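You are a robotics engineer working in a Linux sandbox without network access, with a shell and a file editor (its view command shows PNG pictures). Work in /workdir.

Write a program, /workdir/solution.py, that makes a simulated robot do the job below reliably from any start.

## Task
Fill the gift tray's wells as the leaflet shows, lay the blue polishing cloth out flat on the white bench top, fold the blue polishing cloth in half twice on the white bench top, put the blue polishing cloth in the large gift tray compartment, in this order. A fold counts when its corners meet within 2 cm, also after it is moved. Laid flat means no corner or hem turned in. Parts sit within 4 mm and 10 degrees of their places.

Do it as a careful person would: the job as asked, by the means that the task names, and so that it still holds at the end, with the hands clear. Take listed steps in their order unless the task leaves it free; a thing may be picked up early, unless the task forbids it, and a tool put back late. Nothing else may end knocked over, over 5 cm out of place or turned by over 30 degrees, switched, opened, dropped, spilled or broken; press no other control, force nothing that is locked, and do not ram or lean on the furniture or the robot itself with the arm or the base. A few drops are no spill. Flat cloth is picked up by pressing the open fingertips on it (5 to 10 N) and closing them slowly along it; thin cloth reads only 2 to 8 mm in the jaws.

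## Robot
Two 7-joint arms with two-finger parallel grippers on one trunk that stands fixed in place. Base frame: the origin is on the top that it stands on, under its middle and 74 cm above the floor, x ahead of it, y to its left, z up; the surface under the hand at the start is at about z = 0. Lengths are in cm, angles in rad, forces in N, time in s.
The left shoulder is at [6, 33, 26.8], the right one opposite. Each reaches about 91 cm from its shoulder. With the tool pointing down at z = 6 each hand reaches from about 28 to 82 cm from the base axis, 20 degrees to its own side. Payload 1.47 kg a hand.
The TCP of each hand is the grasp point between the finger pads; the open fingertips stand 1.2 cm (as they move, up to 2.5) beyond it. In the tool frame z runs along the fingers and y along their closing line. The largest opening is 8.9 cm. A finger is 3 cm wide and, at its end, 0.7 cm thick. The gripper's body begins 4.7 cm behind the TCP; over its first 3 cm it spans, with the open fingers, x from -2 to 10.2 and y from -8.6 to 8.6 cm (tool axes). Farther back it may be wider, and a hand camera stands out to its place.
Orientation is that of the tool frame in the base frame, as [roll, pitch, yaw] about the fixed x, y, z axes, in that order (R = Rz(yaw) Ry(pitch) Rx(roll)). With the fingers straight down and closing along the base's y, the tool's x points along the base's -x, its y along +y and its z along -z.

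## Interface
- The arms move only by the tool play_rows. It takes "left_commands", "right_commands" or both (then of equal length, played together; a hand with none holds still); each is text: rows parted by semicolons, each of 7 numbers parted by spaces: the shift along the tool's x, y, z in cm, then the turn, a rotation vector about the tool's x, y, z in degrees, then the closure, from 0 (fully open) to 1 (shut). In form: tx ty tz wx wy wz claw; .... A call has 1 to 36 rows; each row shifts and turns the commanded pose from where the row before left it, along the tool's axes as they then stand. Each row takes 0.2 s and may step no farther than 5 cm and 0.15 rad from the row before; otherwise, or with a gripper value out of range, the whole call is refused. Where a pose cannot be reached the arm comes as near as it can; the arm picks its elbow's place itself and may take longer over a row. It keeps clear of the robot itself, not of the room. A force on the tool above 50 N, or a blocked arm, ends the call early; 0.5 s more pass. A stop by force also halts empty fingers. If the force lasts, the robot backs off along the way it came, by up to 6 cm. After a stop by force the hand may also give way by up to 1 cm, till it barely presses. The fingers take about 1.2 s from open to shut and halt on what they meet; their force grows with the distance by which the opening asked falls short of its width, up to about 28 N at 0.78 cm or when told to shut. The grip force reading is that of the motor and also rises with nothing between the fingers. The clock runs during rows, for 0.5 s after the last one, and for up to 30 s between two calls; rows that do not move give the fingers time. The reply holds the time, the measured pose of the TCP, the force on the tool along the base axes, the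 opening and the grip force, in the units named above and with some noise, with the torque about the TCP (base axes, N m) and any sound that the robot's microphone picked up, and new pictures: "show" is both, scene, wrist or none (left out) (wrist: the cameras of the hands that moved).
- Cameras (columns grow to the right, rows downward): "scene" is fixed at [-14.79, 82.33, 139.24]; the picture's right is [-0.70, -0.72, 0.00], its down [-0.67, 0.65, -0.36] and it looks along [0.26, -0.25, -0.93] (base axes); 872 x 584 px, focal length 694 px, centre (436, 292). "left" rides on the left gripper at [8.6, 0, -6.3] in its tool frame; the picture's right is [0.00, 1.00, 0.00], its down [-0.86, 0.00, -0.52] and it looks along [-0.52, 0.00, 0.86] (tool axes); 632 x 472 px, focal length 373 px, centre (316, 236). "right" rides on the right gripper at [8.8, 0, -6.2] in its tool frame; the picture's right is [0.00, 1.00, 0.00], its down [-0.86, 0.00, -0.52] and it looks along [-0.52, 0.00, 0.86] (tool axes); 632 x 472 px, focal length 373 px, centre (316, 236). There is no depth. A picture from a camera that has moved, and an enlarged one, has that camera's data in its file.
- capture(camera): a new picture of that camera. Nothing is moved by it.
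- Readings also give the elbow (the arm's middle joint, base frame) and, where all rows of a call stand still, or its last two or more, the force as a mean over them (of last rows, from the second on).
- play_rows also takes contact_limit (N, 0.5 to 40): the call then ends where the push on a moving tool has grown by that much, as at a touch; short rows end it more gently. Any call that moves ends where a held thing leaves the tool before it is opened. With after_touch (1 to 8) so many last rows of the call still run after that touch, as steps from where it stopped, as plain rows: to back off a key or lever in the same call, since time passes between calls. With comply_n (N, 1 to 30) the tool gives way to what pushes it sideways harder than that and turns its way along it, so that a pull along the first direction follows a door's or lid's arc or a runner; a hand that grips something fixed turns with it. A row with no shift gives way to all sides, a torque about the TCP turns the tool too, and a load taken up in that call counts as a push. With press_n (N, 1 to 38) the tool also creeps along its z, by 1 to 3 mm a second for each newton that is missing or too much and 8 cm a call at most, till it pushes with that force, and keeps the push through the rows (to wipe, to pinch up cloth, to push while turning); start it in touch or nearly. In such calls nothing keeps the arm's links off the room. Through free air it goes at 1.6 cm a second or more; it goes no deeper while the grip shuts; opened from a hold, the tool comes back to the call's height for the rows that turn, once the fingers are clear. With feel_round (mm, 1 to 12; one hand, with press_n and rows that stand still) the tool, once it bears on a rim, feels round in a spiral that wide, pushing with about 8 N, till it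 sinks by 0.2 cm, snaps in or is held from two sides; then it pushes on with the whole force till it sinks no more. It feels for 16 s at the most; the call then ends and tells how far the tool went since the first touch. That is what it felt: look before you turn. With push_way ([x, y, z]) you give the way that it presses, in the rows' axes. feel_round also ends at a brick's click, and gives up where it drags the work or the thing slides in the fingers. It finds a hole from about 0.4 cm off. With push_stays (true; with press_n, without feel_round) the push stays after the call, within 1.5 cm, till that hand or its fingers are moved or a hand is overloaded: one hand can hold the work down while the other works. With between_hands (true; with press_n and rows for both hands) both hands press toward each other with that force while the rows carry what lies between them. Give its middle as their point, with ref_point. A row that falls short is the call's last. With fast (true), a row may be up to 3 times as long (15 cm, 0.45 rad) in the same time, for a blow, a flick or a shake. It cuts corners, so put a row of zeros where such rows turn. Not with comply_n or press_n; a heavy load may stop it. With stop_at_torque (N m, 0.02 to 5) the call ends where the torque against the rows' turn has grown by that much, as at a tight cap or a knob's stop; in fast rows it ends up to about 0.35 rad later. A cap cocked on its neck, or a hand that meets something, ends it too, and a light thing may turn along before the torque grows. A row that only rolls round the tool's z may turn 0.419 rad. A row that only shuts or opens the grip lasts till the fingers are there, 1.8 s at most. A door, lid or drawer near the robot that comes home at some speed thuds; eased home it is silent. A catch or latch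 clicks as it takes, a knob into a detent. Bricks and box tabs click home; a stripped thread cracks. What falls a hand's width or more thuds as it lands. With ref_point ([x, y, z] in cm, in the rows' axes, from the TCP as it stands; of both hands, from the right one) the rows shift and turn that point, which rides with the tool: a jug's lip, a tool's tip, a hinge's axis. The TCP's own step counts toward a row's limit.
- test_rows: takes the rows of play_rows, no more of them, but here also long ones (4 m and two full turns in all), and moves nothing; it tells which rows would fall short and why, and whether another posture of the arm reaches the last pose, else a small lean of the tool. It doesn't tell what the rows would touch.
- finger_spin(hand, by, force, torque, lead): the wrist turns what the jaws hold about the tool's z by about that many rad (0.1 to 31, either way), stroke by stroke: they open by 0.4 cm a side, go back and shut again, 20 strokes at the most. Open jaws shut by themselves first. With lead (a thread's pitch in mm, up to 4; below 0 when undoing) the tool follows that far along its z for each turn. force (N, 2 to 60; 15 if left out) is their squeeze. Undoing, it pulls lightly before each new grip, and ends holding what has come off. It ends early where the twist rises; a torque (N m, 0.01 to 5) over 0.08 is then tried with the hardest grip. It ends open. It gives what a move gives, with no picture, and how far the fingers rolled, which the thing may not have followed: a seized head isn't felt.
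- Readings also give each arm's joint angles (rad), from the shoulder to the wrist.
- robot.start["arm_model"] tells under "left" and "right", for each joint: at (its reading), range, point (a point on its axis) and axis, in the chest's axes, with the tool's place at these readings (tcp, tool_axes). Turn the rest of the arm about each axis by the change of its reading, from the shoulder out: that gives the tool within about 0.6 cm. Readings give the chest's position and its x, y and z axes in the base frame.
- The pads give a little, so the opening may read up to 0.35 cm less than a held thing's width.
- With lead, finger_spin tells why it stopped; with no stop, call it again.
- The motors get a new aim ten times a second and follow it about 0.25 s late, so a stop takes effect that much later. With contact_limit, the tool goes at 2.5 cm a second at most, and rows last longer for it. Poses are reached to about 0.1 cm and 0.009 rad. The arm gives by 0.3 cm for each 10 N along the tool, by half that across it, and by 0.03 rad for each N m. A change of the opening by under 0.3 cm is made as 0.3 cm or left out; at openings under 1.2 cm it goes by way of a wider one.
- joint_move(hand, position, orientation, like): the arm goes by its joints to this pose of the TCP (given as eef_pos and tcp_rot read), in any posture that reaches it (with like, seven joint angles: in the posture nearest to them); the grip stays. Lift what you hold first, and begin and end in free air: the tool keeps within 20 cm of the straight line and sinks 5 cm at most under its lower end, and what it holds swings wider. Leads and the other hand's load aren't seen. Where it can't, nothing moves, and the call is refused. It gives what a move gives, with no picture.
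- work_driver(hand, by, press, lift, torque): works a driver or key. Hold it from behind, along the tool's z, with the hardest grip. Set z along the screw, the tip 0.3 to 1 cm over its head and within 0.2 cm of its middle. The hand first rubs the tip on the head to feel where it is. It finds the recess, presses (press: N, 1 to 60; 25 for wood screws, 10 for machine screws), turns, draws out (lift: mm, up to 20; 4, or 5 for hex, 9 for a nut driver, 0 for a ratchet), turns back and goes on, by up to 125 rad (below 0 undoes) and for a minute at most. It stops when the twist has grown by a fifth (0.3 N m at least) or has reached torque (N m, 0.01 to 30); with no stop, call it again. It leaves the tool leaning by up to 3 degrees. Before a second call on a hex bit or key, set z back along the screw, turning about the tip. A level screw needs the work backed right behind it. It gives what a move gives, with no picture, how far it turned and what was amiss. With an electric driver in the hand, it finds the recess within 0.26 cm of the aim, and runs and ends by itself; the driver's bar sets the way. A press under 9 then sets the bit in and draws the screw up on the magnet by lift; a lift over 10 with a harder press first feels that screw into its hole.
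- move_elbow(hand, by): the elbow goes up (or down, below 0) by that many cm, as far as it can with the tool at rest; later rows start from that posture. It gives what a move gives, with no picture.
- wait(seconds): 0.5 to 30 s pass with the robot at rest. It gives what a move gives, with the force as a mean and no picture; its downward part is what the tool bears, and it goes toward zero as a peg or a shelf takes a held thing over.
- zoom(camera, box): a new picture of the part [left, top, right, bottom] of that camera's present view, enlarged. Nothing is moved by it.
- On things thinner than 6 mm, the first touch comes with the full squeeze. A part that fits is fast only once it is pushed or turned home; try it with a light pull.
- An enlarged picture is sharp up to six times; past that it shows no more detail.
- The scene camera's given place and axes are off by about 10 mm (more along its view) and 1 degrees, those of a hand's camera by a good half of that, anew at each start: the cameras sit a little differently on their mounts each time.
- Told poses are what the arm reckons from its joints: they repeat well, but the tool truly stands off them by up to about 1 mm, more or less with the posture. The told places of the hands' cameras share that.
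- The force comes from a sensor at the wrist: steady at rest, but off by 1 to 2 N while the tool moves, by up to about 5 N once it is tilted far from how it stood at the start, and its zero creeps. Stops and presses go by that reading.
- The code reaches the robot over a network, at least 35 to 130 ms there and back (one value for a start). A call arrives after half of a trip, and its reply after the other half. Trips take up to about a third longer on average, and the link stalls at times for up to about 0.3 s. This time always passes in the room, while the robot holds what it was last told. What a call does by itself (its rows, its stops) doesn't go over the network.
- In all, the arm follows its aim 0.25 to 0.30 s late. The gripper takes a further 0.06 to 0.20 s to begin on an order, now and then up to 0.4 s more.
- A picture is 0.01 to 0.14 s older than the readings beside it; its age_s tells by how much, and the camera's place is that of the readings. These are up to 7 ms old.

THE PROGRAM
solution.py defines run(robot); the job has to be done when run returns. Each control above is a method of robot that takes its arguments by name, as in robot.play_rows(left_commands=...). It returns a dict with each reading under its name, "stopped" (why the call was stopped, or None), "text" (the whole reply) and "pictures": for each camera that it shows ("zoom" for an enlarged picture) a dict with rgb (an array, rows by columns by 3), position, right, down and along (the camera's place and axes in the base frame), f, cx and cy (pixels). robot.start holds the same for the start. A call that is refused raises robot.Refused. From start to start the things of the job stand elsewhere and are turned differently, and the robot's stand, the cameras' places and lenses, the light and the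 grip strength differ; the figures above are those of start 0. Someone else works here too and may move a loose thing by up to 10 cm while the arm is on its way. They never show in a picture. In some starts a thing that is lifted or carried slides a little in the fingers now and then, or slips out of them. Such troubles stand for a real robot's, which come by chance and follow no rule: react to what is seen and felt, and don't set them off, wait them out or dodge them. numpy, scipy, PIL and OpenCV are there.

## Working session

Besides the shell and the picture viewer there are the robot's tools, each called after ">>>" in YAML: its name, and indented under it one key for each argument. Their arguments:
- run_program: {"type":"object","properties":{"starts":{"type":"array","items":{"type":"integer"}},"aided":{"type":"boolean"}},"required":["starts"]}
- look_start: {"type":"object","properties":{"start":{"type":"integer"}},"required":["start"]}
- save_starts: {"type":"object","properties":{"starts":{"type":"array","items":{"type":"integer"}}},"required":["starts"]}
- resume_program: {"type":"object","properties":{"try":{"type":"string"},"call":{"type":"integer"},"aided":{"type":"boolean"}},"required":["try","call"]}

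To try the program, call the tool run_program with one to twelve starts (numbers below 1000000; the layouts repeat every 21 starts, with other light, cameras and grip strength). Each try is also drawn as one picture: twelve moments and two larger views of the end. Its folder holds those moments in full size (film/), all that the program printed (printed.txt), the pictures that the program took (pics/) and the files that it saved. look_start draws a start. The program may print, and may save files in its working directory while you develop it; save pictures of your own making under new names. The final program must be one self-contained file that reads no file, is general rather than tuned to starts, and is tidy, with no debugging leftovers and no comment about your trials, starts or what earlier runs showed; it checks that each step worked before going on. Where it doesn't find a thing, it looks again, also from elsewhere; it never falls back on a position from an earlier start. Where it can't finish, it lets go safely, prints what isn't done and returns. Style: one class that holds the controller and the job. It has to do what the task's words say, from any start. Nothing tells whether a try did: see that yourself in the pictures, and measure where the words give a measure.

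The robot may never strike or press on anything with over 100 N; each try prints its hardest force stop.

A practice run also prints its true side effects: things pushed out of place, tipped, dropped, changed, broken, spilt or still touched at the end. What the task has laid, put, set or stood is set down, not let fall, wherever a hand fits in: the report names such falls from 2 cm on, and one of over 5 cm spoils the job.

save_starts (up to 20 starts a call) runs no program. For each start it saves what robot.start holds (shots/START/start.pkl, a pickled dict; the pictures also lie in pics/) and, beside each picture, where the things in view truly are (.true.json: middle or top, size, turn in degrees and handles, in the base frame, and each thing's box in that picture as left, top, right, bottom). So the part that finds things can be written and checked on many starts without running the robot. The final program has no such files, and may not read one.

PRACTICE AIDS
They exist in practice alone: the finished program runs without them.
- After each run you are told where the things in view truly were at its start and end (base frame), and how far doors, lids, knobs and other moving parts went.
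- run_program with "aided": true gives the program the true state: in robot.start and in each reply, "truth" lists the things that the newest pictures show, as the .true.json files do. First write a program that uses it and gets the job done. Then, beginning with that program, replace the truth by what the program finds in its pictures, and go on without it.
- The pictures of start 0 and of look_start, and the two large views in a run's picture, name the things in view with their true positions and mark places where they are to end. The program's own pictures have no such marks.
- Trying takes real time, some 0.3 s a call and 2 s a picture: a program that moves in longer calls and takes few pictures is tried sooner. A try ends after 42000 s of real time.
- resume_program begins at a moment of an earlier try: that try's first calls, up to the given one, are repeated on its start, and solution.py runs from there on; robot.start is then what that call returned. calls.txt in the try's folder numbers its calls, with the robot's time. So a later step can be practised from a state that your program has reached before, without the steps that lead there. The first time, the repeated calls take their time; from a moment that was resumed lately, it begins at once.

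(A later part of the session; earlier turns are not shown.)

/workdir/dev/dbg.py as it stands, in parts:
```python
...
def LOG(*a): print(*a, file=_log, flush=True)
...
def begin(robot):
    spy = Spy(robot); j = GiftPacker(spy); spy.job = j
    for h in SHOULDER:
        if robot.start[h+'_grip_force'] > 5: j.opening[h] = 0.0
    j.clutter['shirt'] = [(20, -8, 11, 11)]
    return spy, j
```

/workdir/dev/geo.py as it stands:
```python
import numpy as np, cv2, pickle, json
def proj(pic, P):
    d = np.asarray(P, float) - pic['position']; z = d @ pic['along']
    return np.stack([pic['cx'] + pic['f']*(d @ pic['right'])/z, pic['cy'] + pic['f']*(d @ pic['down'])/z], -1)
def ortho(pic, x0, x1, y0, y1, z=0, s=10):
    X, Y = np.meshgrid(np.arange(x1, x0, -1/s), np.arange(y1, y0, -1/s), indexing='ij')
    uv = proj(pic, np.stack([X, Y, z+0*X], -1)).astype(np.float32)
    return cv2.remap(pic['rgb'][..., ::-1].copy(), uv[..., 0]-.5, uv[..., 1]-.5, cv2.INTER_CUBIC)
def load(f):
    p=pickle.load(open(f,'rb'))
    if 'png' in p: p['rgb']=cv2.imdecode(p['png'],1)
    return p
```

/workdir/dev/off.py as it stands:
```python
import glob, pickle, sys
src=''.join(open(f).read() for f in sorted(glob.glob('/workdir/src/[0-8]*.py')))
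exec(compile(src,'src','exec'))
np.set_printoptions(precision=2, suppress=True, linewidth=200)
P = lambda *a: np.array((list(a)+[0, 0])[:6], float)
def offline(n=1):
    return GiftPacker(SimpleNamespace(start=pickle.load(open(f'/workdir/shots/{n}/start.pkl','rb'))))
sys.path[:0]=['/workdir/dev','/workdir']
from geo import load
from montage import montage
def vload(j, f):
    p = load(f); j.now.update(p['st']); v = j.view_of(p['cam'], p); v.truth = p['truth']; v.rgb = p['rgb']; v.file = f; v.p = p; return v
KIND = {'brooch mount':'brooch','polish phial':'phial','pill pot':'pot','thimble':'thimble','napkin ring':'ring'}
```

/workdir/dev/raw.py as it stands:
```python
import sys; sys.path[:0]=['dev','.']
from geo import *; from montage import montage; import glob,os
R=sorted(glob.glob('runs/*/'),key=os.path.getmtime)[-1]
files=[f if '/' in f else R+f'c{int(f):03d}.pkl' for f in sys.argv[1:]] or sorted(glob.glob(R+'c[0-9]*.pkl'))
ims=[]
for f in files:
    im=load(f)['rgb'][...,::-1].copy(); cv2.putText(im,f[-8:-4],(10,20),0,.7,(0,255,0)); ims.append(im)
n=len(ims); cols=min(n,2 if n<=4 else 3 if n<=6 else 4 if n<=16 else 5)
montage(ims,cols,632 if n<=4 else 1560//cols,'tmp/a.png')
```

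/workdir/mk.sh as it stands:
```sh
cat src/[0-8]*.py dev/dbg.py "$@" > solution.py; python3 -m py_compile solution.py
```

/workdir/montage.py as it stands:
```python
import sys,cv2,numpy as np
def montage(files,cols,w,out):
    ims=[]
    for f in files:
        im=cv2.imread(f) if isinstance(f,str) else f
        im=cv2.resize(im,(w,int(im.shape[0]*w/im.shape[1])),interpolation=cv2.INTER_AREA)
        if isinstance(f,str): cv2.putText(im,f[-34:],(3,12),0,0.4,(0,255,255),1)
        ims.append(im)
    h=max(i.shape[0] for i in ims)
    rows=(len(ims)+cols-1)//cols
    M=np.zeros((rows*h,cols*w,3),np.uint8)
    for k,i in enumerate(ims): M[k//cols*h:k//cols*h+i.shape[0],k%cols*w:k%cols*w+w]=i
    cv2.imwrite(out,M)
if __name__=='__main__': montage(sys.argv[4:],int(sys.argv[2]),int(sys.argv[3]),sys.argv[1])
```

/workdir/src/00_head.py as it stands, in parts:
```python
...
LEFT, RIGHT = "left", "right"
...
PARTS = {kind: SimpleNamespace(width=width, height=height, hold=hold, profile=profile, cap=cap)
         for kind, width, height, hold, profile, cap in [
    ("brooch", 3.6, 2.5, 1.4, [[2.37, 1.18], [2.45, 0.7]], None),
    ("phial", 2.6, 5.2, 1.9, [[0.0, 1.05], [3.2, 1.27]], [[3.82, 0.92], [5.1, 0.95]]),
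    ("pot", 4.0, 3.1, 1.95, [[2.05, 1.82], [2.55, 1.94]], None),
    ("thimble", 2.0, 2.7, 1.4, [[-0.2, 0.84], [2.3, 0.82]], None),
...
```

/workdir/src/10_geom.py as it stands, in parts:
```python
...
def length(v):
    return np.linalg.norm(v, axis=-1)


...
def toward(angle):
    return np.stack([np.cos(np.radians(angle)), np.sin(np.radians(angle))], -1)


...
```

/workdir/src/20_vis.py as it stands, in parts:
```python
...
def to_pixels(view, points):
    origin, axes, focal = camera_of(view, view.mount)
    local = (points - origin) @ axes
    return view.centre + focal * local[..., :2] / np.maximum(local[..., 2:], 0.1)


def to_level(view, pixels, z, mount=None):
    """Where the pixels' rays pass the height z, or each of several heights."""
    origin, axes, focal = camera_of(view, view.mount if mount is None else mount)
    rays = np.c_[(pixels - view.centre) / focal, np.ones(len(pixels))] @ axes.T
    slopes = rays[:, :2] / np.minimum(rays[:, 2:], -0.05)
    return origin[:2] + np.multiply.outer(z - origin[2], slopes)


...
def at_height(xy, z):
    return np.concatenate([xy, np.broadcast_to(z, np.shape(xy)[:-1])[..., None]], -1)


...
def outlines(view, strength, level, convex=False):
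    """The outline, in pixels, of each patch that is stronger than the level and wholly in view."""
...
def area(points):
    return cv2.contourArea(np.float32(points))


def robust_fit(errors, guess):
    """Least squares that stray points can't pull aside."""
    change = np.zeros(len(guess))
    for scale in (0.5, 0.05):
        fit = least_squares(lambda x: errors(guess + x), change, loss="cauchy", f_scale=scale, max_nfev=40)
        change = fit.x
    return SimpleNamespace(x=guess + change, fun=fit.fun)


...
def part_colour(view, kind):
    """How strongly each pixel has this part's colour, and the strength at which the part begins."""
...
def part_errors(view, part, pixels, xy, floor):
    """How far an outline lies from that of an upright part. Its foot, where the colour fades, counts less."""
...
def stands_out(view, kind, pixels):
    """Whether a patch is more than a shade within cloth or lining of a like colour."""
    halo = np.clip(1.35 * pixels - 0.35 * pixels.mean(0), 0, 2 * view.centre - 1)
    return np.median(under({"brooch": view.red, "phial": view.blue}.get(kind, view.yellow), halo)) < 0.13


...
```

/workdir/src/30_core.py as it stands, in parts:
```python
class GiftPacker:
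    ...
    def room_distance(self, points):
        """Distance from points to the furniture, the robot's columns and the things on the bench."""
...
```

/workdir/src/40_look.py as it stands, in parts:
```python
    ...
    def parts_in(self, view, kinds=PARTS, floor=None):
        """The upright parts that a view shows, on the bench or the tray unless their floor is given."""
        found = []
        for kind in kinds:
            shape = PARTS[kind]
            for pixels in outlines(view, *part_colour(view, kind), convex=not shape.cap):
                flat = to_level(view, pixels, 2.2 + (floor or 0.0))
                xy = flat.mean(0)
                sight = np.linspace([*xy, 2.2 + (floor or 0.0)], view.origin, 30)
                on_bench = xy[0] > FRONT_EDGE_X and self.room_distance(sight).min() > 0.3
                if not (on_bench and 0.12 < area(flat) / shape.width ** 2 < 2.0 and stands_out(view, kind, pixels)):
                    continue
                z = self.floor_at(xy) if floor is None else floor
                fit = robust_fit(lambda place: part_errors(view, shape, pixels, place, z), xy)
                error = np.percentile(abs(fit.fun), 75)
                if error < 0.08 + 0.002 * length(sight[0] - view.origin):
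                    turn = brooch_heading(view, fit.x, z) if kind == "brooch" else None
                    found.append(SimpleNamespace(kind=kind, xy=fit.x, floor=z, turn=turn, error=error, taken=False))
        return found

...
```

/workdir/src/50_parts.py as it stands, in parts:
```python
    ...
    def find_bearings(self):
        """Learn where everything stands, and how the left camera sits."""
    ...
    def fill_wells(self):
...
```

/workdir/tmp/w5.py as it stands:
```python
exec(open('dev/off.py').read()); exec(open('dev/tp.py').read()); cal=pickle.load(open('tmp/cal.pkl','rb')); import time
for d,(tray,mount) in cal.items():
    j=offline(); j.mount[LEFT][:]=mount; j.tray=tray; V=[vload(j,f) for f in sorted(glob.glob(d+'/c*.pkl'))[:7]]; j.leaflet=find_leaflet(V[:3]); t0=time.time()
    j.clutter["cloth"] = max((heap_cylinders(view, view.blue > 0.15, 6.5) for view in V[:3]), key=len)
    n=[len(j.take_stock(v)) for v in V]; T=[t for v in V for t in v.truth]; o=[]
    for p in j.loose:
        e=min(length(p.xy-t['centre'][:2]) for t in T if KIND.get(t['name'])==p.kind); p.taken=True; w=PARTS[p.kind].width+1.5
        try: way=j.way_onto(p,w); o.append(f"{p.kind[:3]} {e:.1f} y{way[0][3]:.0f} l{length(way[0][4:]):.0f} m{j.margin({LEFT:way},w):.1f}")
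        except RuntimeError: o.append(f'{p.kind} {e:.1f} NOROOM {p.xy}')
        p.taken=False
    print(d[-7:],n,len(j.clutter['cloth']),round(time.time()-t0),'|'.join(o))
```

>>> run_program:
  starts: [0,8,15,10]

```text
start 0: the program crashed; ended at 5 s after 3 calls; force stops 0; side effects: none; picture: runs/044_start0/film.png
truly, at the start (base frame, cm): gift tray middle [23.1, 80.3, 1.1], turned -88.0 degrees; napkin ring middle [45.9, 43.6, 1.4], turned -110.0 degrees; thimble middle [36.8, 26.2, 1.4], turned -66.0 degrees; napkin ring middle [30.1, 62.7, 1.4], turned -126.0 degrees; pill pot middle [29.4, 32.3, 1.6], turned -116.0 degrees; polish phial middle [34.5, 46.4, 2.6], turned -54.0 degrees; brooch mount middle [10.3, 95.4, 1.3], turned -62.0 degrees; blue polishing cloth middle [19.5, 44.7, 1.6], its own corners [[13.7, 49.4, 0.1], [9.6, 43.4, 1.0], [29.2, 41.0, 0.1], [22.7, 53.4, 0.1]], 26% lying open; white bench top top [29.6, 19.2, 0.0], turned -90.0 degrees; large gift tray compartment top [16.8, 80.1, 0.4], turned -88.0 degrees; yellow t-shirt middle [19.9, -7.1, 3.2], its own corners (two of the hem, then the upper outer ends) [[12.0, -7.5, 0.1], [19.2, -6.7, 0.1], [24.8, -16.9, 0.1], [14.4, 0.6, 0.1]], the middle of its top edge [28.3, -9.3, 0.5], 20% lying open
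truly, at the end (base frame, cm): gift tray middle [23.1, 80.3, 1.1], turned -88.0 degrees; napkin ring middle [45.9, 43.6, 1.4], turned -110.0 degrees; thimble middle [36.8, 26.2, 1.4], turned -66.0 degrees; napkin ring middle [30.1, 62.7, 1.4], turned -126.0 degrees; pill pot middle [29.4, 32.3, 1.6], turned -116.0 degrees; polish phial middle [34.5, 46.4, 2.6], turned -54.0 degrees; brooch mount middle [10.3, 95.4, 1.3], turned -62.0 degrees; blue polishing cloth middle [19.5, 44.7, 1.6], its own corners [[13.7, 49.4, 0.1], [9.6, 43.4, 1.0], [29.2, 41.0, 0.1], [22.7, 53.4, 0.1]], 26% lying open; large gift tray compartment top [16.8, 80.1, 0.4], turned -88.0 degrees; yellow t-shirt middle [19.9, -7.1, 3.2], its own corners (two of the hem, then the upper outer ends) [[12.0, -7.5, 0.1], [19.2, -6.7, 0.1], [24.8, -16.9, 0.1], [14.4, 0.6, 0.1]], the middle of its top edge [28.3, -9.3, 0.5], 20% lying open
Traceback (most recent call last):
  File "solution.py", line 1033, in run
    j.find_bearings(); j.fill_wells()
    ~~~~~~~~~~~~~~~^^
  File "solution.py", line 681, in find_bearings
    view = self.look(RIGHT)
  File "solution.py", line 588, in look
    return self.view_of(hand, self.robot.capture(camera=hand)["pictures"][hand])
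                              ~~~~~~~~~~~~~~~~~~^^^^^^^^^^^^^
  File "solution.py", line 874, in call
    _pk.dump({**{a: b for a, b in pic.items() if a != 'rgb'}, 'cam': k['camera'], 'truth': s.truth, 'who': who, 'job': {a: b for a, b in vars(s.job).items() if a not in ('robot', 'now')} if s.job else None,
    ~~~~~~~~^^^^^^^^^^^^^^^^^^^^^^^^^^^^^^^^^^^^^^^^^^^^^^^^^^^^^^^^^^^^^^^^^^^^^^^^^^^^^^^^^^^^^^^^^^^^^^^^^^^^^^^^^^^^^^^^^^^^^^^^^^^^^^^^^^^^^^^^^^^^^^^^^^^^^^^^^^^^^^^^^^^^^^^^^^^^^^^^^^^^^^^^^^^^^^^^^^
AttributeError: Can't get local object 'run.<locals>.wrapm.<locals>.g'

start 8: the program crashed; ended at 5 s after 3 calls; force stops 0; side effects: none; picture: runs/044_start8/film.png
truly, at the start (base frame, cm): gift tray middle [14.2, 80.4, 1.1], turned -94.0 degrees; napkin ring middle [25.6, 55.0, 1.4], turned -91.0 degrees; thimble middle [38.7, 29.5, 1.4], turned -56.0 degrees; napkin ring middle [37.0, 64.5, 1.4], turned -52.0 degrees; pill pot middle [31.5, 32.2, 1.6], turned -99.0 degrees; polish phial middle [35.2, 48.3, 2.6], turned -126.0 degrees; brooch mount middle [14.2, 96.0, 1.3], turned -99.0 degrees; blue polishing cloth middle [19.5, 44.7, 1.6], its own corners [[13.7, 49.4, 0.1], [9.6, 43.4, 1.0], [29.2, 41.0, 0.1], [22.7, 53.4, 0.1]], 26% lying open; white bench top top [29.6, 19.2, 0.0], turned -90.0 degrees; large gift tray compartment top [8.0, 80.9, 0.4], turned -94.0 degrees; yellow t-shirt middle [19.9, -7.1, 3.2], its own corners (two of the hem, then the upper outer ends) [[12.0, -7.5, 0.1], [19.2, -6.7, 0.1], [24.8, -16.9, 0.1], [14.4, 0.6, 0.1]], the middle of its top edge [28.3, -9.3, 0.5], 20% lying open
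truly, at the end (base frame, cm): gift tray middle [14.2, 80.4, 1.1], turned -94.0 degrees; napkin ring middle [25.6, 55.0, 1.4], turned -91.0 degrees; thimble middle [38.7, 29.5, 1.4], turned -56.0 degrees; napkin ring middle [37.0, 64.5, 1.4], turned -52.0 degrees; pill pot middle [31.5, 32.2, 1.6], turned -99.0 degrees; polish phial middle [35.2, 48.3, 2.6], turned -126.0 degrees; brooch mount middle [14.2, 96.0, 1.3], turned -99.0 degrees; blue polishing cloth middle [19.5, 44.7, 1.6], its own corners [[13.7, 49.4, 0.1], [9.6, 43.4, 1.0], [29.2, 41.0, 0.1], [22.7, 53.4, 0.1]], 26% lying open; large gift tray compartment top [8.0, 80.9, 0.4], turned -94.0 degrees; yellow t-shirt middle [19.9, -7.1, 3.2], its own corners (two of the hem, then the upper outer ends) [[12.0, -7.5, 0.1], [19.2, -6.7, 0.1], [24.8, -16.9, 0.1], [14.4, 0.6, 0.1]], the middle of its top edge [28.3, -9.3, 0.5], 20% lying open
Traceback (most recent call last):
  File "solution.py", line 1033, in run
    j.find_bearings(); j.fill_wells()
    ~~~~~~~~~~~~~~~^^
  File "solution.py", line 681, in find_bearings
    view = self.look(RIGHT)
  File "solution.py", line 588, in look
    return self.view_of(hand, self.robot.capture(camera=hand)["pictures"][hand])
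                              ~~~~~~~~~~~~~~~~~~^^^^^^^^^^^^^
  File "solution.py", line 874, in call
    _pk.dump({**{a: b for a, b in pic.items() if a != 'rgb'}, 'cam': k['camera'], 'truth': s.truth, 'who': who, 'job': {a: b for a, b in vars(s.job).items() if a not in ('robot', 'now')} if s.job else None,
    ~~~~~~~~^^^^^^^^^^^^^^^^^^^^^^^^^^^^^^^^^^^^^^^^^^^^^^^^^^^^^^^^^^^^^^^^^^^^^^^^^^^^^^^^^^^^^^^^^^^^^^^^^^^^^^^^^^^^^^^^^^^^^^^^^^^^^^^^^^^^^^^^^^^^^^^^^^^^^^^^^^^^^^^^^^^^^^^^^^^^^^^^^^^^^^^^^^^^^^^^^^
AttributeError: Can't get local object 'run.<locals>.wrapm.<locals>.g'

start 15: the program crashed; ended at 5 s after 3 calls; force stops 0; side effects: none; picture: runs/044_start15/film.png
truly, at the start (base frame, cm): gift tray middle [16.4, 70.4, 1.1], turned -87.0 degrees; napkin ring middle [34.5, 51.3, 1.4], turned -61.0 degrees; thimble middle [36.1, 44.8, 1.4], turned -70.0 degrees; napkin ring middle [38.1, 69.9, 1.4], turned -86.0 degrees; pill pot middle [26.1, 32.1, 1.6], turned -68.0 degrees; polish phial middle [37.9, 59.2, 2.6], turned -89.0 degrees; brooch mount middle [9.2, 94.3, 1.3], turned -89.0 degrees; blue polishing cloth middle [19.5, 44.7, 1.6], its own corners [[13.7, 49.4, 0.1], [9.6, 43.4, 1.0], [29.2, 41.0, 0.1], [22.7, 53.4, 0.1]], 26% lying open; white bench top top [29.6, 19.2, 0.0], turned -90.0 degrees; large gift tray compartment top [10.1, 70.1, 0.4], turned -87.0 degrees; yellow t-shirt middle [19.9, -7.1, 3.2], its own corners (two of the hem, then the upper outer ends) [[12.0, -7.5, 0.1], [19.2, -6.7, 0.1], [24.8, -16.9, 0.1], [14.4, 0.6, 0.1]], the middle of its top edge [28.3, -9.3, 0.5], 20% lying open
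truly, at the end (base frame, cm): gift tray middle [16.4, 70.4, 1.1], turned -87.0 degrees; napkin ring middle [34.5, 51.3, 1.4], turned -61.0 degrees; thimble middle [36.1, 44.8, 1.4], turned -70.0 degrees; napkin ring middle [38.1, 69.9, 1.4], turned -86.0 degrees; pill pot middle [26.1, 32.1, 1.6], turned -68.0 degrees; polish phial middle [37.9, 59.2, 2.6], turned -89.0 degrees; brooch mount middle [9.2, 94.3, 1.3], turned -89.0 degrees; blue polishing cloth middle [19.5, 44.7, 1.6], its own corners [[13.7, 49.4, 0.1], [9.6, 43.4, 1.0], [29.2, 41.0, 0.1], [22.7, 53.4, 0.1]], 26% lying open; white bench top top [29.6, 19.2, 0.0], turned -90.0 degrees; large gift tray compartment top [10.1, 70.1, 0.4], turned -87.0 degrees; yellow t-shirt middle [19.9, -7.1, 3.2], its own corners (two of the hem, then the upper outer ends) [[12.0, -7.5, 0.1], [19.2, -6.7, 0.1], [24.8, -16.9, 0.1], [14.4, 0.6, 0.1]], the middle of its top edge [28.3, -9.3, 0.5], 20% lying open
Traceback (most recent call last):
  File "solution.py", line 1033, in run
    j.find_bearings(); j.fill_wells()
    ~~~~~~~~~~~~~~~^^
  File "solution.py", line 681, in find_bearings
    view = self.look(RIGHT)
  File "solution.py", line 588, in look
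    return self.view_of(hand, self.robot.capture(camera=hand)["pictures"][hand])
                              ~~~~~~~~~~~~~~~~~~^^^^^^^^^^^^^
  File "solution.py", line 874, in call
    _pk.dump({**{a: b for a, b in pic.items() if a != 'rgb'}, 'cam': k['camera'], 'truth': s.truth, 'who': who, 'job': {a: b for a, b in vars(s.job).items() if a not in ('robot', 'now')} if s.job else None,
    ~~~~~~~~^^^^^^^^^^^^^^^^^^^^^^^^^^^^^^^^^^^^^^^^^^^^^^^^^^^^^^^^^^^^^^^^^^^^^^^^^^^^^^^^^^^^^^^^^^^^^^^^^^^^^^^^^^^^^^^^^^^^^^^^^^^^^^^^^^^^^^^^^^^^^^^^^^^^^^^^^^^^^^^^^^^^^^^^^^^^^^^^^^^^^^^^^^^^^^^^^^
AttributeError: Can't get local object 'run.<locals>.wrapm.<locals>.g'

start 10: the program crashed; ended at 5 s after 3 calls; force stops 0; side effects: none; picture: runs/044_start10/film.png
truly, at the start (base frame, cm): gift tray middle [24.9, 80.3, 1.1], turned -89.0 degrees; napkin ring middle [33.2, 41.3, 1.4], turned -97.0 degrees; thimble middle [40.9, 29.3, 1.4], turned -88.0 degrees; napkin ring middle [31.5, 56.0, 1.4], turned -83.0 degrees; pill pot middle [44.9, 37.1, 1.6], turned -89.0 degrees; polish phial middle [38.7, 61.1, 2.6], turned -83.0 degrees; brooch mount middle [12.9, 96.8, 1.3], turned -71.0 degrees; blue polishing cloth middle [19.5, 44.7, 1.6], its own corners [[13.6, 49.4, 0.1], [9.6, 43.4, 1.0], [29.2, 41.0, 0.1], [22.7, 53.4, 0.1]], 26% lying open; white bench top top [29.6, 19.2, 0.0], turned -90.0 degrees; large gift tray compartment top [18.6, 80.2, 0.4], turned -89.0 degrees; yellow t-shirt middle [19.9, -7.1, 3.2], its own corners (two of the hem, then the upper outer ends) [[12.0, -7.5, 0.1], [19.2, -6.7, 0.1], [24.8, -16.9, 0.1], [14.4, 0.6, 0.1]], the middle of its top edge [28.3, -9.3, 0.5], 20% lying open
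truly, at the end (base frame, cm): gift tray middle [24.9, 80.3, 1.1], turned -89.0 degrees; napkin ring middle [33.2, 41.3, 1.4], turned -97.0 degrees; thimble middle [40.9, 29.3, 1.4], turned -88.0 degrees; napkin ring middle [31.5, 56.0, 1.4], turned -83.0 degrees; pill pot middle [44.9, 37.1, 1.6], turned -89.0 degrees; polish phial middle [38.7, 61.1, 2.6], turned -83.0 degrees; brooch mount middle [12.9, 96.8, 1.3], turned -71.0 degrees; blue polishing cloth middle [19.5, 44.7, 1.6], its own corners [[13.6, 49.4, 0.1], [9.6, 43.4, 1.0], [29.2, 41.0, 0.1], [22.7, 53.4, 0.1]], 26% lying open; white bench top top [29.6, 19.2, 0.0], turned -90.0 degrees; large gift tray compartment top [18.6, 80.2, 0.4], turned -89.0 degrees; yellow t-shirt middle [19.9, -7.1, 3.2], its own corners (two of the hem, then the upper outer ends) [[12.0, -7.5, 0.1], [19.2, -6.7, 0.1], [24.8, -16.9, 0.1], [14.4, 0.6, 0.1]], the middle of its top edge [28.3, -9.3, 0.5], 20% lying open
Traceback (most recent call last):
  File "solution.py", line 1033, in run
    j.find_bearings(); j.fill_wells()
    ~~~~~~~~~~~~~~~^^
  File "solution.py", line 681, in find_bearings
    view = self.look(RIGHT)
  File "solution.py", line 588, in look
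    return self.view_of(hand, self.robot.capture(camera=hand)["pictures"][hand])
                              ~~~~~~~~~~~~~~~~~~^^^^^^^^^^^^^
  File "solution.py", line 874, in call
    _pk.dump({**{a: b for a, b in pic.items() if a != 'rgb'}, 'cam': k['camera'], 'truth': s.truth, 'who': who, 'job': {a: b for a, b in vars(s.job).items() if a not in ('robot', 'now')} if s.job else None,
    ~~~~~~~~^^^^^^^^^^^^^^^^^^^^^^^^^^^^^^^^^^^^^^^^^^^^^^^^^^^^^^^^^^^^^^^^^^^^^^^^^^^^^^^^^^^^^^^^^^^^^^^^^^^^^^^^^^^^^^^^^^^^^^^^^^^^^^^^^^^^^^^^^^^^^^^^^^^^^^^^^^^^^^^^^^^^^^^^^^^^^^^^^^^^^^^^^^^^^^^^^^
AttributeError: Can't get local object 'run.<locals>.wrapm.<locals>.g'
```

```bash
cd /workdir && cat >> dev/dbg.py <<'E'
def trace(*names):
    def wrapm(name):
        f = getattr(GiftPacker, name)
        def g(*a, **k):
            r = f(*a, **k)
            def fmt(v):
                if isinstance(v, SimpleNamespace): return '{'+' '.join(f'{a}={fmt(b)}' for a, b in vars(v).items() if np.size(b) < 13)+'}'
                if isinstance(v, (list, tuple)): return '['+' '.join(map(fmt, v))+']'
                return f'{v:.2f}' if isinstance(v, (float, np.floating)) else str(v).replace('\n', '')
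            LOG('   =', name, fmt(r), a[0].tray if name in ('track_tray', 'calibrate') else '')
            return r
        setattr(GiftPacker, name, g)
    for n in names: wrapm(n)
def guarded(f):
    def run(robot):
        try: f(robot)
        except Exception as e: LOG('FAIL', _tb.format_exc()); print('FAIL', repr(e))
    return run
E
cat > dev/e27.py <<'E'
@guarded
def run(robot):
    s, j = begin(robot); j.clutter = {}
    trace('held_place', 'pick_up', 'insert', 'track_tray', 'calibrate')
    j.find_bearings(); j.fill_wells()
    LOG('FILLED', j.filled)
E
sh mk.sh dev/tp.py dev/e27.py
```

```text
(no output)
```

>>> run_program:
  starts: [0]

```text
start 0: the program ran to its end; ended at 201 s after 111 calls; force stops 0; side effects: none; picture: runs/045_start0/film.png
truly, at the start (base frame, cm): gift tray middle [23.1, 80.3, 1.1], turned -88.0 degrees; napkin ring middle [45.9, 43.6, 1.4], turned -110.0 degrees; thimble middle [36.8, 26.2, 1.4], turned -66.0 degrees; napkin ring middle [30.1, 62.7, 1.4], turned -126.0 degrees; pill pot middle [29.4, 32.3, 1.6], turned -116.0 degrees; polish phial middle [34.5, 46.4, 2.6], turned -54.0 degrees; brooch mount middle [10.3, 95.4, 1.3], turned -62.0 degrees; blue polishing cloth middle [19.5, 44.7, 1.6], its own corners [[13.7, 49.4, 0.1], [9.6, 43.4, 1.0], [29.2, 41.0, 0.1], [22.7, 53.4, 0.1]], 26% lying open; white bench top top [29.6, 19.2, 0.0], turned -90.0 degrees; large gift tray compartment top [16.8, 80.1, 0.4], turned -88.0 degrees; yellow t-shirt middle [19.9, -7.1, 3.2], its own corners (two of the hem, then the upper outer ends) [[12.0, -7.5, 0.1], [19.2, -6.7, 0.1], [24.8, -16.9, 0.1], [14.4, 0.6, 0.1]], the middle of its top edge [28.3, -9.3, 0.5], 20% lying open
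truly, at the end (base frame, cm): gift tray middle [23.1, 80.3, 1.1], turned -88.0 degrees; napkin ring middle [45.9, 43.6, 1.4], turned -110.0 degrees; thimble middle [36.8, 26.2, 1.4], turned -66.0 degrees; napkin ring middle [30.1, 62.7, 1.4], turned -126.0 degrees; pill pot middle [29.4, 32.3, 1.6], turned -116.0 degrees; polish phial middle [34.5, 46.4, 2.6], turned -54.0 degrees; brooch mount middle [17.0, 97.8, 1.3], turned -65.0 degrees; blue polishing cloth middle [19.5, 44.7, 1.6], its own corners [[13.7, 49.4, 0.1], [9.6, 43.4, 1.0], [29.2, 41.0, 0.1], [22.7, 53.4, 0.1]], 26% lying open; white bench top top [29.6, 19.2, 0.0], turned -90.0 degrees; yellow t-shirt middle [19.9, -7.1, 3.2], its own corners (two of the hem, then the upper outer ends) [[12.0, -7.5, 0.1], [19.2, -6.7, 0.1], [24.8, -16.9, 0.1], [14.4, 0.6, 0.1]], the middle of its top edge [28.3, -9.3, 0.5], 20% lying open; leaflet middle [52.0, 72.0, 13.3], turned -88.0 degrees
FAIL RuntimeError("the brooch couldn't be seated")
```

```bash
cd /workdir && R=$(ls -dt runs/*/ | head -1); grep -E '   =|FAIL|FILL|!!|lower' $R/log.txt | cut -c1-200 | tail -70
```

```text
   = calibrate True [23.13 80.39  1.87]
   = pick_up None 
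   = pick_up None 
   = pick_up None 
   = pick_up None 
   = pick_up None 
   = pick_up None 
   = pick_up None 
   = pick_up None 
FAIL Traceback (most recent call last):
```

```bash
cd /workdir && R=$(ls -dt runs/*/ | head -1); sed -n 22,50p $R/log.txt | cut -c1-130; python3 dev/raw.py $(grep 'cap.*approach>look$' $R/log.txt | head -4 | cut -d' ' -f1 | tr -d '#')
```

```text
#30 cap left pick_up>approach>seek>survey>look_from>look
#31 [43s t=52] survey>look_from>travel>move l [ 31.98  52.    34.04 -90.    -0.09 -17.99] z=34.04 F=[ 0.2 -0.1  0.2] M=[0. 5. 1.] 
#33 cap left pick_up>approach>seek>survey>look_from>look
#34 [46s t=56] survey>look_from>travel>move l [ 20.09  82.85  33.94 -90.05   0.29 -17.99] z=33.94 F=[ 0.1 -0.1  0.2] M=[1. 1. 1.] 
#36 cap left pick_up>approach>seek>survey>look_from>look
#37 [52s t=63] pick_up>approach>travel>move l [10.3  95.47  8.45 27.83 -0.08 -7.97] z=8.45 F=[0.1 0.  0.3] M=[-1.  3.  0.] w=5.09 
#39 cap left fill_wells>g>pick_up>approach>look
   = pick_up None 
#40 [56s t=66] survey>look_from>travel>move l [ 22.08  69.91  32.06   0.13 -21.89  -0.25] z=32.06 F=[ 1.  -0.7  0.1] M=[ 6. 13.  3
#42 cap left pick_up>approach>seek>survey>look_from>look
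#43 [59s t=70] survey>look_from>travel>move l [ 31.97  51.96  33.95 -90.07   0.18 -18.22] z=33.95 F=[0.  0.  0.3] M=[-2.  1. -1.] 
#45 cap left pick_up>approach>seek>survey>look_from>look
#46 [63s t=75] survey>look_from>travel>move l [ 20.21  82.97  34.11 -90.3   -0.24 -18.1 ] z=34.11 F=[ 0.1 -0.1  0. ] M=[1. 1. 0.] 
#48 cap left pick_up>approach>seek>survey>look_from>look
#49 [69s t=82] pick_up>approach>travel>move l [ 16.83  97.72   8.42 116.11  -0.1   -8.16] z=8.42 F=[ 0.2 -0.1  0.1] M=[2. 3. 1.] w
#51 cap left fill_wells>g>pick_up>approach>look
   = pick_up None 
#52 [75s t=90] survey>look_from>travel>move l [ 22.07  70.01  32.03   0.07 -21.94   0.06] z=32.03 F=[ 0.4 -0.5  0.1] M=[6. 8. 3.] 
#54 cap left pick_up>approach>seek>survey>look_from>look
#55 [78s t=95] survey>look_from>travel>move l [ 32.1   52.    33.94 -90.1    0.   -18.28] z=33.94 F=[-0.2 -0.2  0.3] M=[ 1. -2. -2
#57 cap left pick_up>approach>seek>survey>look_from>look
#58 [81s t=98] survey>look_from>travel>move l [ 19.86  83.02  33.92 -89.98   0.03 -17.59] z=33.92 F=[ 0.2 -0.2  0.2] M=[0. 3. 0.] 
#60 cap left pick_up>approach>seek>survey>look_from>look
#61 [88s t=105] pick_up>approach>travel>move l [ 16.89  97.58   8.51 114.19   0.09  -7.94] z=8.51 F=[ 0.3 -0.6  0.4] M=[7. 5. 0.] 
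#63 cap left fill_wells>g>pick_up>approach>look
   = pick_up None 
#64 [94s t=114] survey>look_from>travel>move l [ 22.05  70.05  31.97   0.17 -22.12   0.13] z=31.97 F=[ 0.  -0.4  0.1] M=[5. 2. 2.]
#66 cap left pick_up>approach>seek>survey>look_from>look
#67 [98s t=118] survey>look_from>travel>move l [ 32.06  52.06  33.98 -90.11  -0.07 -17.99] z=33.98 F=[-0.1  0.2  0. ] M=[-3. -2. -
```

View /workdir/tmp/a.png

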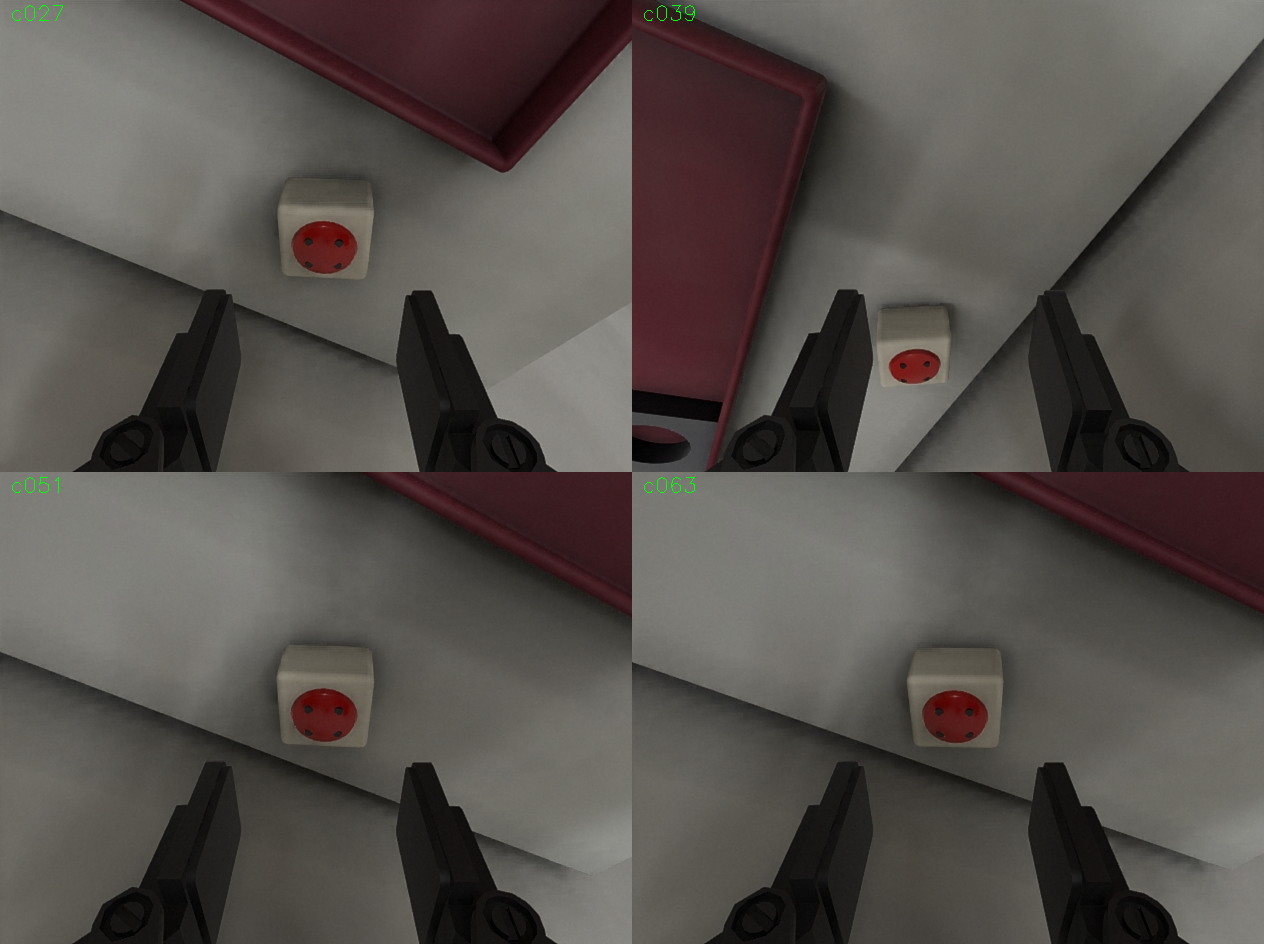

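```bash
cd /workdir && cat >> dev/off.py <<'E'
def restore(f):
    p = load(f); j = offline(); vars(j).update(p['job']); return j, vload(j, f)
def why(j, v, kind, floor=0.0):
    for px in outlines(v, *part_colour(v, kind), convex=not PARTS[kind].cap):
        flat = to_level(v, px, 2.2+floor); f = robust_fit(lambda x: part_errors(v, PARTS[kind], px, x, floor), flat.mean(0))
        print(v.file[-8:], kind, px.mean(0), f.x, 'area %.2f' % (area(flat)/PARTS[kind].width**2), stands_out(v, kind, px), 'err', np.percentile(abs(f.fun), [50, 75]), 'room %.1f' % j.room_distance(np.linspace([*flat.mean(0), 2.2+floor], v.origin, 30)).min())
E
cat > tmp/w6.py <<'E'
exec(open('dev/off.py').read())
for n in (27,39,51):
    j,v=restore(f'runs/045_start0/c{n:03d}.pkl'); why(j,v,'brooch')
E
python3 tmp/w6.py
```

```text
c027.pkl brooch [324.54 246.93] [10.35 95.42] area 0.39 True err [0.03 0.14] room 7.4
c039.pkl brooch [ 83.   451.79] [27.76 89.34] area 0.04 False err [0.23 0.43] room 12.4
c039.pkl brooch [282.38 366.13] [16.99 97.78] area 0.39 True err [0.04 0.14] room 5.1
c051.pkl brooch [324.21 242.67] [17.   97.72] area 0.39 True err [0.03 0.13] room 5.1
c051.pkl brooch [623.59  38.27] [13.11 86.93] area 0.00 False err [0.05 0.06] room 13.8
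c051.pkl brooch [616.51  33.44] [13.05 87.15] area 0.02 False err [0.08 0.22] room 13.8
c051.pkl brooch [625.94  14.42] [13.52 86.54] area 0.00 False err [0.04 0.05] room 13.8
```

```bash
cd /workdir && cat > tmp/w6.py <<'E'
exec(open('dev/off.py').read()); cal=pickle.load(open('tmp/cal.pkl','rb')); L=[]
def add(v,c):
    for px in outlines(v,*part_colour(v,'brooch'),True):
        if length(px.mean(0)-to_pixels(v,np.r_[c,2.3]))<10 and area(px)>100: L.append((v,px,np.array(c)))
for n,c in ((27,(10.3,95.4)),(39,(17,97.8)),(51,(17,97.8)),(63,(17,97.8))): add(restore(f'runs/045_start0/c{n:03d}.pkl')[1],c)
for d,(tray,mount) in cal.items():
    j=offline(); j.mount[LEFT][:]=mount
    for f in sorted(glob.glob(d+'/c*.pkl'))[:8]:
        v=vload(j,f)
        for t in v.truth:
            if 'brooch' in t['name']: add(v,t['centre'][:2])
p0=np.array([[2.1,1.2],[2.4,1.05],[2.6,0.6]])
def res(x):
    p=x[:p0.size].reshape(-1,2); D=x[p0.size:].reshape(-1,2); q=SimpleNamespace(profile=p,cap=None)
    return np.concatenate([part_errors(v,q,px,c+dd,0) for (v,px,c),dd in zip(L,D)]+[0.7*D.ravel(),0.2*(p-p0).ravel()])
f=robust_fit(res,np.r_[p0.ravel(),np.zeros(2*len(L))]); print(len(L),f.x[:p0.size],np.percentile(abs(f.fun),[50,80]),f.x[p0.size:].std(),f.x[p0.size:][:8])
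E
python3 tmp/w6.py
```

```text
29 [3.07 1.13 3.03 1.15 2.67 0.54] [0.02 0.04] 0.44447975363058645 [ 0.25 -0.43 -0.77 -0.4   0.19 -0.54  0.16 -0.55]
```

```bash
cd /workdir && cat >> dev/off.py <<'E'
def show(v, kind, c, floor=0.0, size=110):
    q0 = np.round(to_pixels(v, np.r_[c, floor+2.0])); k = 330/size
    im = cv2.resize(cv2.getRectSubPix(v.rgb[..., ::-1].copy(), (size, size), tuple(q0-.5)), None, fx=k, fy=k, interpolation=cv2.INTER_CUBIC); im = (255*(im/255.)**0.7).astype(np.uint8)
    for px in outlines(v, *part_colour(v, kind), convex=not PARTS[kind].cap):
        for q in px: cv2.circle(im, tuple(((q-q0+size/2)*k).astype(int)), 1, (0, 255, 0))
    for z, r in PARTS[kind].profile:
        for q in to_pixels(v, at_height(c+r*toward(np.arange(0, 360, 8.)), floor+z)): cv2.circle(im, tuple(((q-q0+size/2)*k).astype(int)), 0, (255, 255, 0))
    return im
E
cat > tmp/w7.py <<'E'
exec(open('dev/off.py').read()); I=[]
for n,c in ((27,(10.3,95.4)),(39,(17,97.8)),(51,(17,97.8))):
    v=restore(f'runs/045_start0/c{n:03d}.pkl')[1]; I.append(show(v,'brooch',c))
print(v.red[208:275:3,324]); montage(I,3,330,'tmp/a.png')
E
python3 tmp/w7.py
```

```text
[0.02 0.02 0.04 0.44 0.53 0.4  0.63 0.68 0.68 0.67 0.61 0.54 0.49 0.47 0.46 0.46 0.46 0.49 0.52 0.49 0.41 0.04 0.02]
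```

View /workdir/tmp/a.png

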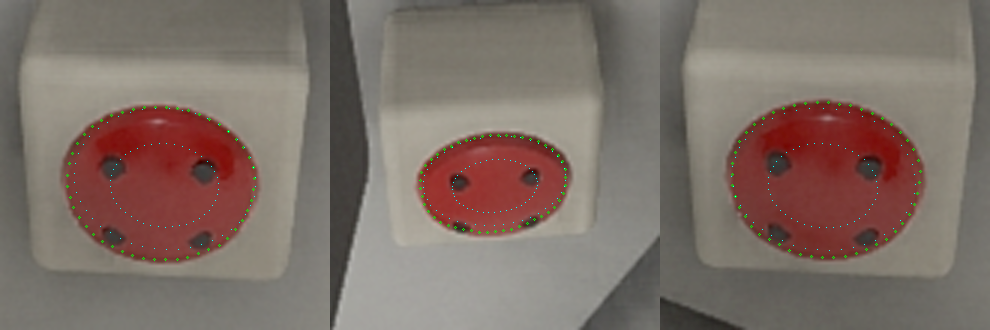

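```bash
cd /workdir && cat > tmp/w7.py <<'E'
exec(open('dev/off.py').read())
v=restore(f'runs/045_start0/c027.pkl')[1]
for px in outlines(v,*part_colour(v,'brooch'),True):
    print(part_errors(v,PARTS['brooch'],px,np.array([10.3,95.4]),0)); print(px[::4].T)
E
python3 tmp/w7.py
```

```text
[ 0.02  0.01  0.01  0.   -0.01 -0.01 -0.01 -0.02 -0.01 -0.01 -0.   -0.02 -0.03 -0.02 -0.01  0.01  0.04  0.08  0.11  0.11  0.13  0.16  0.19  0.19  0.2   0.21  0.22  0.21  0.19  0.19  0.18  0.16  0.14
  0.13  0.11  0.1   0.08  0.08  0.08  0.08  0.07  0.07  0.06  0.05  0.04  0.04  0.03  0.02]
[[326.5  340.76 352.18 355.46 349.5  337.15 322.54 308.43 297.49 293.58 299.11 311.78]
 [221.83 225.8  235.18 249.17 262.62 270.44 272.5  268.19 258.43 244.34 230.89 223.48]]
```

```bash
cd /workdir && cat >> tmp/w7.py <<'E'
q=to_pixels(v, at_height([10.3,95.4]+1.18*toward(np.arange(0,360,30.)),2.37)); print(q.T); print(length(to_level(v,q,2.37)-[10.3,95.4])); print(length(to_level(v,px,2.37)-[10.3,95.4])[::4]); print(PARTS['brooch'])
E
python3 tmp/w7.py | tail -5
```

```text
[[298.81 295.79 300.74 311.93 326.47 340.96 351.92 356.37 352.61 341.18 325.2  309.52]
 [234.3  246.18 257.65 265.92 269.17 266.69 258.91 247.5  235.32 225.87 222.14 225.34]]
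[1.18 1.18 1.18 1.18 1.18 1.18 1.18 1.18 1.18 1.18 1.18 1.18]
[1.2  1.17 1.17 1.15 1.22 1.31 1.38 1.37 1.32 1.26 1.25 1.22]
namespace(width=3.6, height=2.5, hold=1.4, profile=[[2.37, 1.18], [2.45, 0.7]], cap=None)
```

```bash
cd /workdir && sed -i 's/\[part_errors(v,q,px,c+dd,0) for/[0.06*np.tanh(part_errors(v,q,px,c+dd,0)\/0.06) for/; s/f=robust_fit(res/f=least_squares(res/; s/0.2\*(p-p0)/0.05*(p-p0)/; s/p0=np.array(.*/p0=np.array([[2.3,1.2],[2.6,1.05]])/' tmp/w6.py; python3 tmp/w6.py
```

```text
29 [2.37 1.18 2.43 1.18] [0.02 0.04] 0.06504246001495277 [ 0.05  0.01 -0.01 -0.02  0.   -0.09 -0.01 -0.1 ]
```

```bash
cd /workdir && sed -i 's/\[\[2.37, 1.18\], \[2.45, 0.7\]\]/[[2.28, 1.17], [2.52, 1.14]]/' src/00_head.py && sed -i 's/for scale in (0.5, 0.05)/for scale in (0.5, 0.08)/' src/20_vis.py && sed -i 's/error < 0.08 + 0.002/error < 0.13 + 0.001/' src/40_look.py && python3 tmp/w5.py | cut -c1-32,33-200 | grep -E ' [1-9][0-9]*\.[0-9] |NOROOM'; sh mk.sh dev/tp.py dev/e27.py
```

```text
(no output)
```

>>> run_program:
  starts: [0]

```text
start 0: the program ran to its end; ended at 199 s after 152 calls; force stops 0; side effects: none; picture: runs/046_start0/film.png
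truly, at the start (base frame, cm): gift tray middle [23.1, 80.3, 1.1], turned -88.0 degrees; napkin ring middle [45.9, 43.6, 1.4], turned -110.0 degrees; thimble middle [36.8, 26.2, 1.4], turned -66.0 degrees; napkin ring middle [30.1, 62.7, 1.4], turned -126.0 degrees; pill pot middle [29.4, 32.3, 1.6], turned -116.0 degrees; polish phial middle [34.5, 46.4, 2.6], turned -54.0 degrees; brooch mount middle [10.3, 95.4, 1.3], turned -62.0 degrees; blue polishing cloth middle [19.5, 44.7, 1.6], its own corners [[13.7, 49.4, 0.1], [9.6, 43.4, 1.0], [29.2, 41.0, 0.1], [22.7, 53.4, 0.1]], 26% lying open; white bench top top [29.6, 19.2, 0.0], turned -90.0 degrees; large gift tray compartment top [16.8, 80.1, 0.4], turned -88.0 degrees; yellow t-shirt middle [19.9, -7.1, 3.2], its own corners (two of the hem, then the upper outer ends) [[12.0, -7.5, 0.1], [19.2, -6.7, 0.1], [24.8, -16.9, 0.1], [14.4, 0.6, 0.1]], the middle of its top edge [28.3, -9.3, 0.5], 20% lying open
truly, at the end (base frame, cm): gift tray middle [23.1, 80.3, 1.1], turned -88.0 degrees; napkin ring middle [45.9, 43.6, 1.4], turned -110.0 degrees; thimble middle [36.8, 26.2, 1.4], turned -66.0 degrees; napkin ring middle [30.1, 62.7, 1.4], turned -126.0 degrees; pill pot middle [29.4, 32.3, 1.6], turned -116.0 degrees; polish phial middle [34.5, 46.4, 2.6], turned -54.0 degrees; brooch mount middle [18.8, 80.1, 1.8], turned -63.0 degrees; blue polishing cloth middle [19.5, 44.7, 1.6], its own corners [[13.7, 49.4, 0.1], [9.6, 43.4, 1.0], [29.2, 41.0, 0.1], [22.7, 53.4, 0.1]], 26% lying open; white bench top top [29.6, 19.2, 0.0], turned -90.0 degrees; large gift tray compartment top [16.8, 80.1, 0.4], turned -88.0 degrees; yellow t-shirt middle [19.9, -7.1, 3.2], its own corners (two of the hem, then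 the upper outer ends) [[12.0, -7.5, 0.1], [19.2, -6.7, 0.1], [24.8, -16.9, 0.1], [14.4, 0.6, 0.1]], the middle of its top edge [28.3, -9.3, 0.5], 20% lying open; leaflet middle [52.0, 72.0, 13.3], turned -88.0 degrees
FAIL RuntimeError("the brooch couldn't be seated")
```

```bash
cd /workdir && R=$(ls -dt runs/*/ | head -1); grep -E '   =|FAIL|FILL|!!|lower' $R/log.txt | cut -c1-160 | tail -70
```

```text
   = calibrate True [23.12 80.38  1.86]
   = held_place None 
   = pick_up {kind=brooch drop=3.87 ahead=0.04 turn=-267.96 seen=None square=False} 
#36 [52s t=55] fill_wells>deliver>set_aside>lower l [ 18.87  80.37   4.38 117.95   0.33   0.18] z=4.38 F=[-0.2 -0.2  0.5] M=[ 3. -3.  1.] w=3.58 g=25.9 q3,7=0.5
   = held_place None 
   = pick_up {kind=brooch drop=3.89 ahead=0.01 turn=-268.66 seen=None square=False} 
#52 [74s t=75] fill_wells>deliver>set_aside>lower l [ 18.88  80.22   4.35 117.78   0.08   0.17] z=4.35 F=[ 0.3 -0.4  0.9] M=[0. 5. 1.] w=3.58 g=25.5 q3,7=0.5,-2
   = held_place None 
   = pick_up {kind=brooch drop=3.90 ahead=0.01 turn=-268.09 seen=None square=False} 
#68 [95s t=94] fill_wells>deliver>set_aside>lower l [ 18.89  80.23   4.33 117.49  -0.18  -0.1 ] z=4.33 F=[ 0.2 -0.5  0.7] M=[3. 1. 0.] w=3.58 g=26.3 q3,7=0.5,-2
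   = held_place None 
   = pick_up {kind=brooch drop=3.94 ahead=-0.12 turn=-268.22 seen=None square=False} 
#84 [116s t=115] fill_wells>deliver>set_aside>lower l [ 18.83  80.24   4.39 116.92  -0.13  -0.2 ] z=4.39 F=[ 0.2 -0.1  0.9] M=[ 0.  4. -1.] w=3.58 g=25.0 q3,7=0
   = held_place None 
   = pick_up {kind=brooch drop=3.97 ahead=-0.08 turn=-267.94 seen=None square=False} 
#100 [137s t=135] fill_wells>deliver>set_aside>lower l [ 18.82  80.24   4.42 116.69   0.03   0.14] z=4.42 F=[ 0.1 -0.5  0.8] M=[0. 4. 0.] w=3.58 g=26.3 q3,7=0.5
   = held_place None 
   = pick_up {kind=brooch drop=3.95 ahead=-0.07 turn=-267.95 seen=None square=False} 
#116 [158s t=155] fill_wells>deliver>set_aside>lower l [ 18.78  80.26   4.41 116.4    0.07  -0.22] z=4.41 F=[-0.2 -0.4  0.7] M=[ 4. -1.  0.] w=3.58 g=25.6 q3,7=
   = held_place None 
   = pick_up {kind=brooch drop=3.97 ahead=-0.02 turn=-268.12 seen=None square=False} 
#132 [178s t=174] fill_wells>deliver>set_aside>lower l [ 18.88  80.25   4.41 116.52   0.21  -0.22] z=4.41 F=[ 0.  -0.4  0. ] M=[7. 1. 1.] w=3.58 g=25.2 q3,7=0.5
   = held_place None 
   = pick_up {kind=brooch drop=3.92 ahead=-0.01 turn=-268.01 seen=None square=False} 
#148 [200s t=195] fill_wells>deliver>set_aside>lower l [ 18.83  80.19   4.38 116.63  -0.03  -0.02] z=4.38 F=[ 0.  -0.6  1.1] M=[0. 2. 1.] w=3.58 g=26.0 q3,7=0.5
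FAIL Traceback (most recent call last):
```

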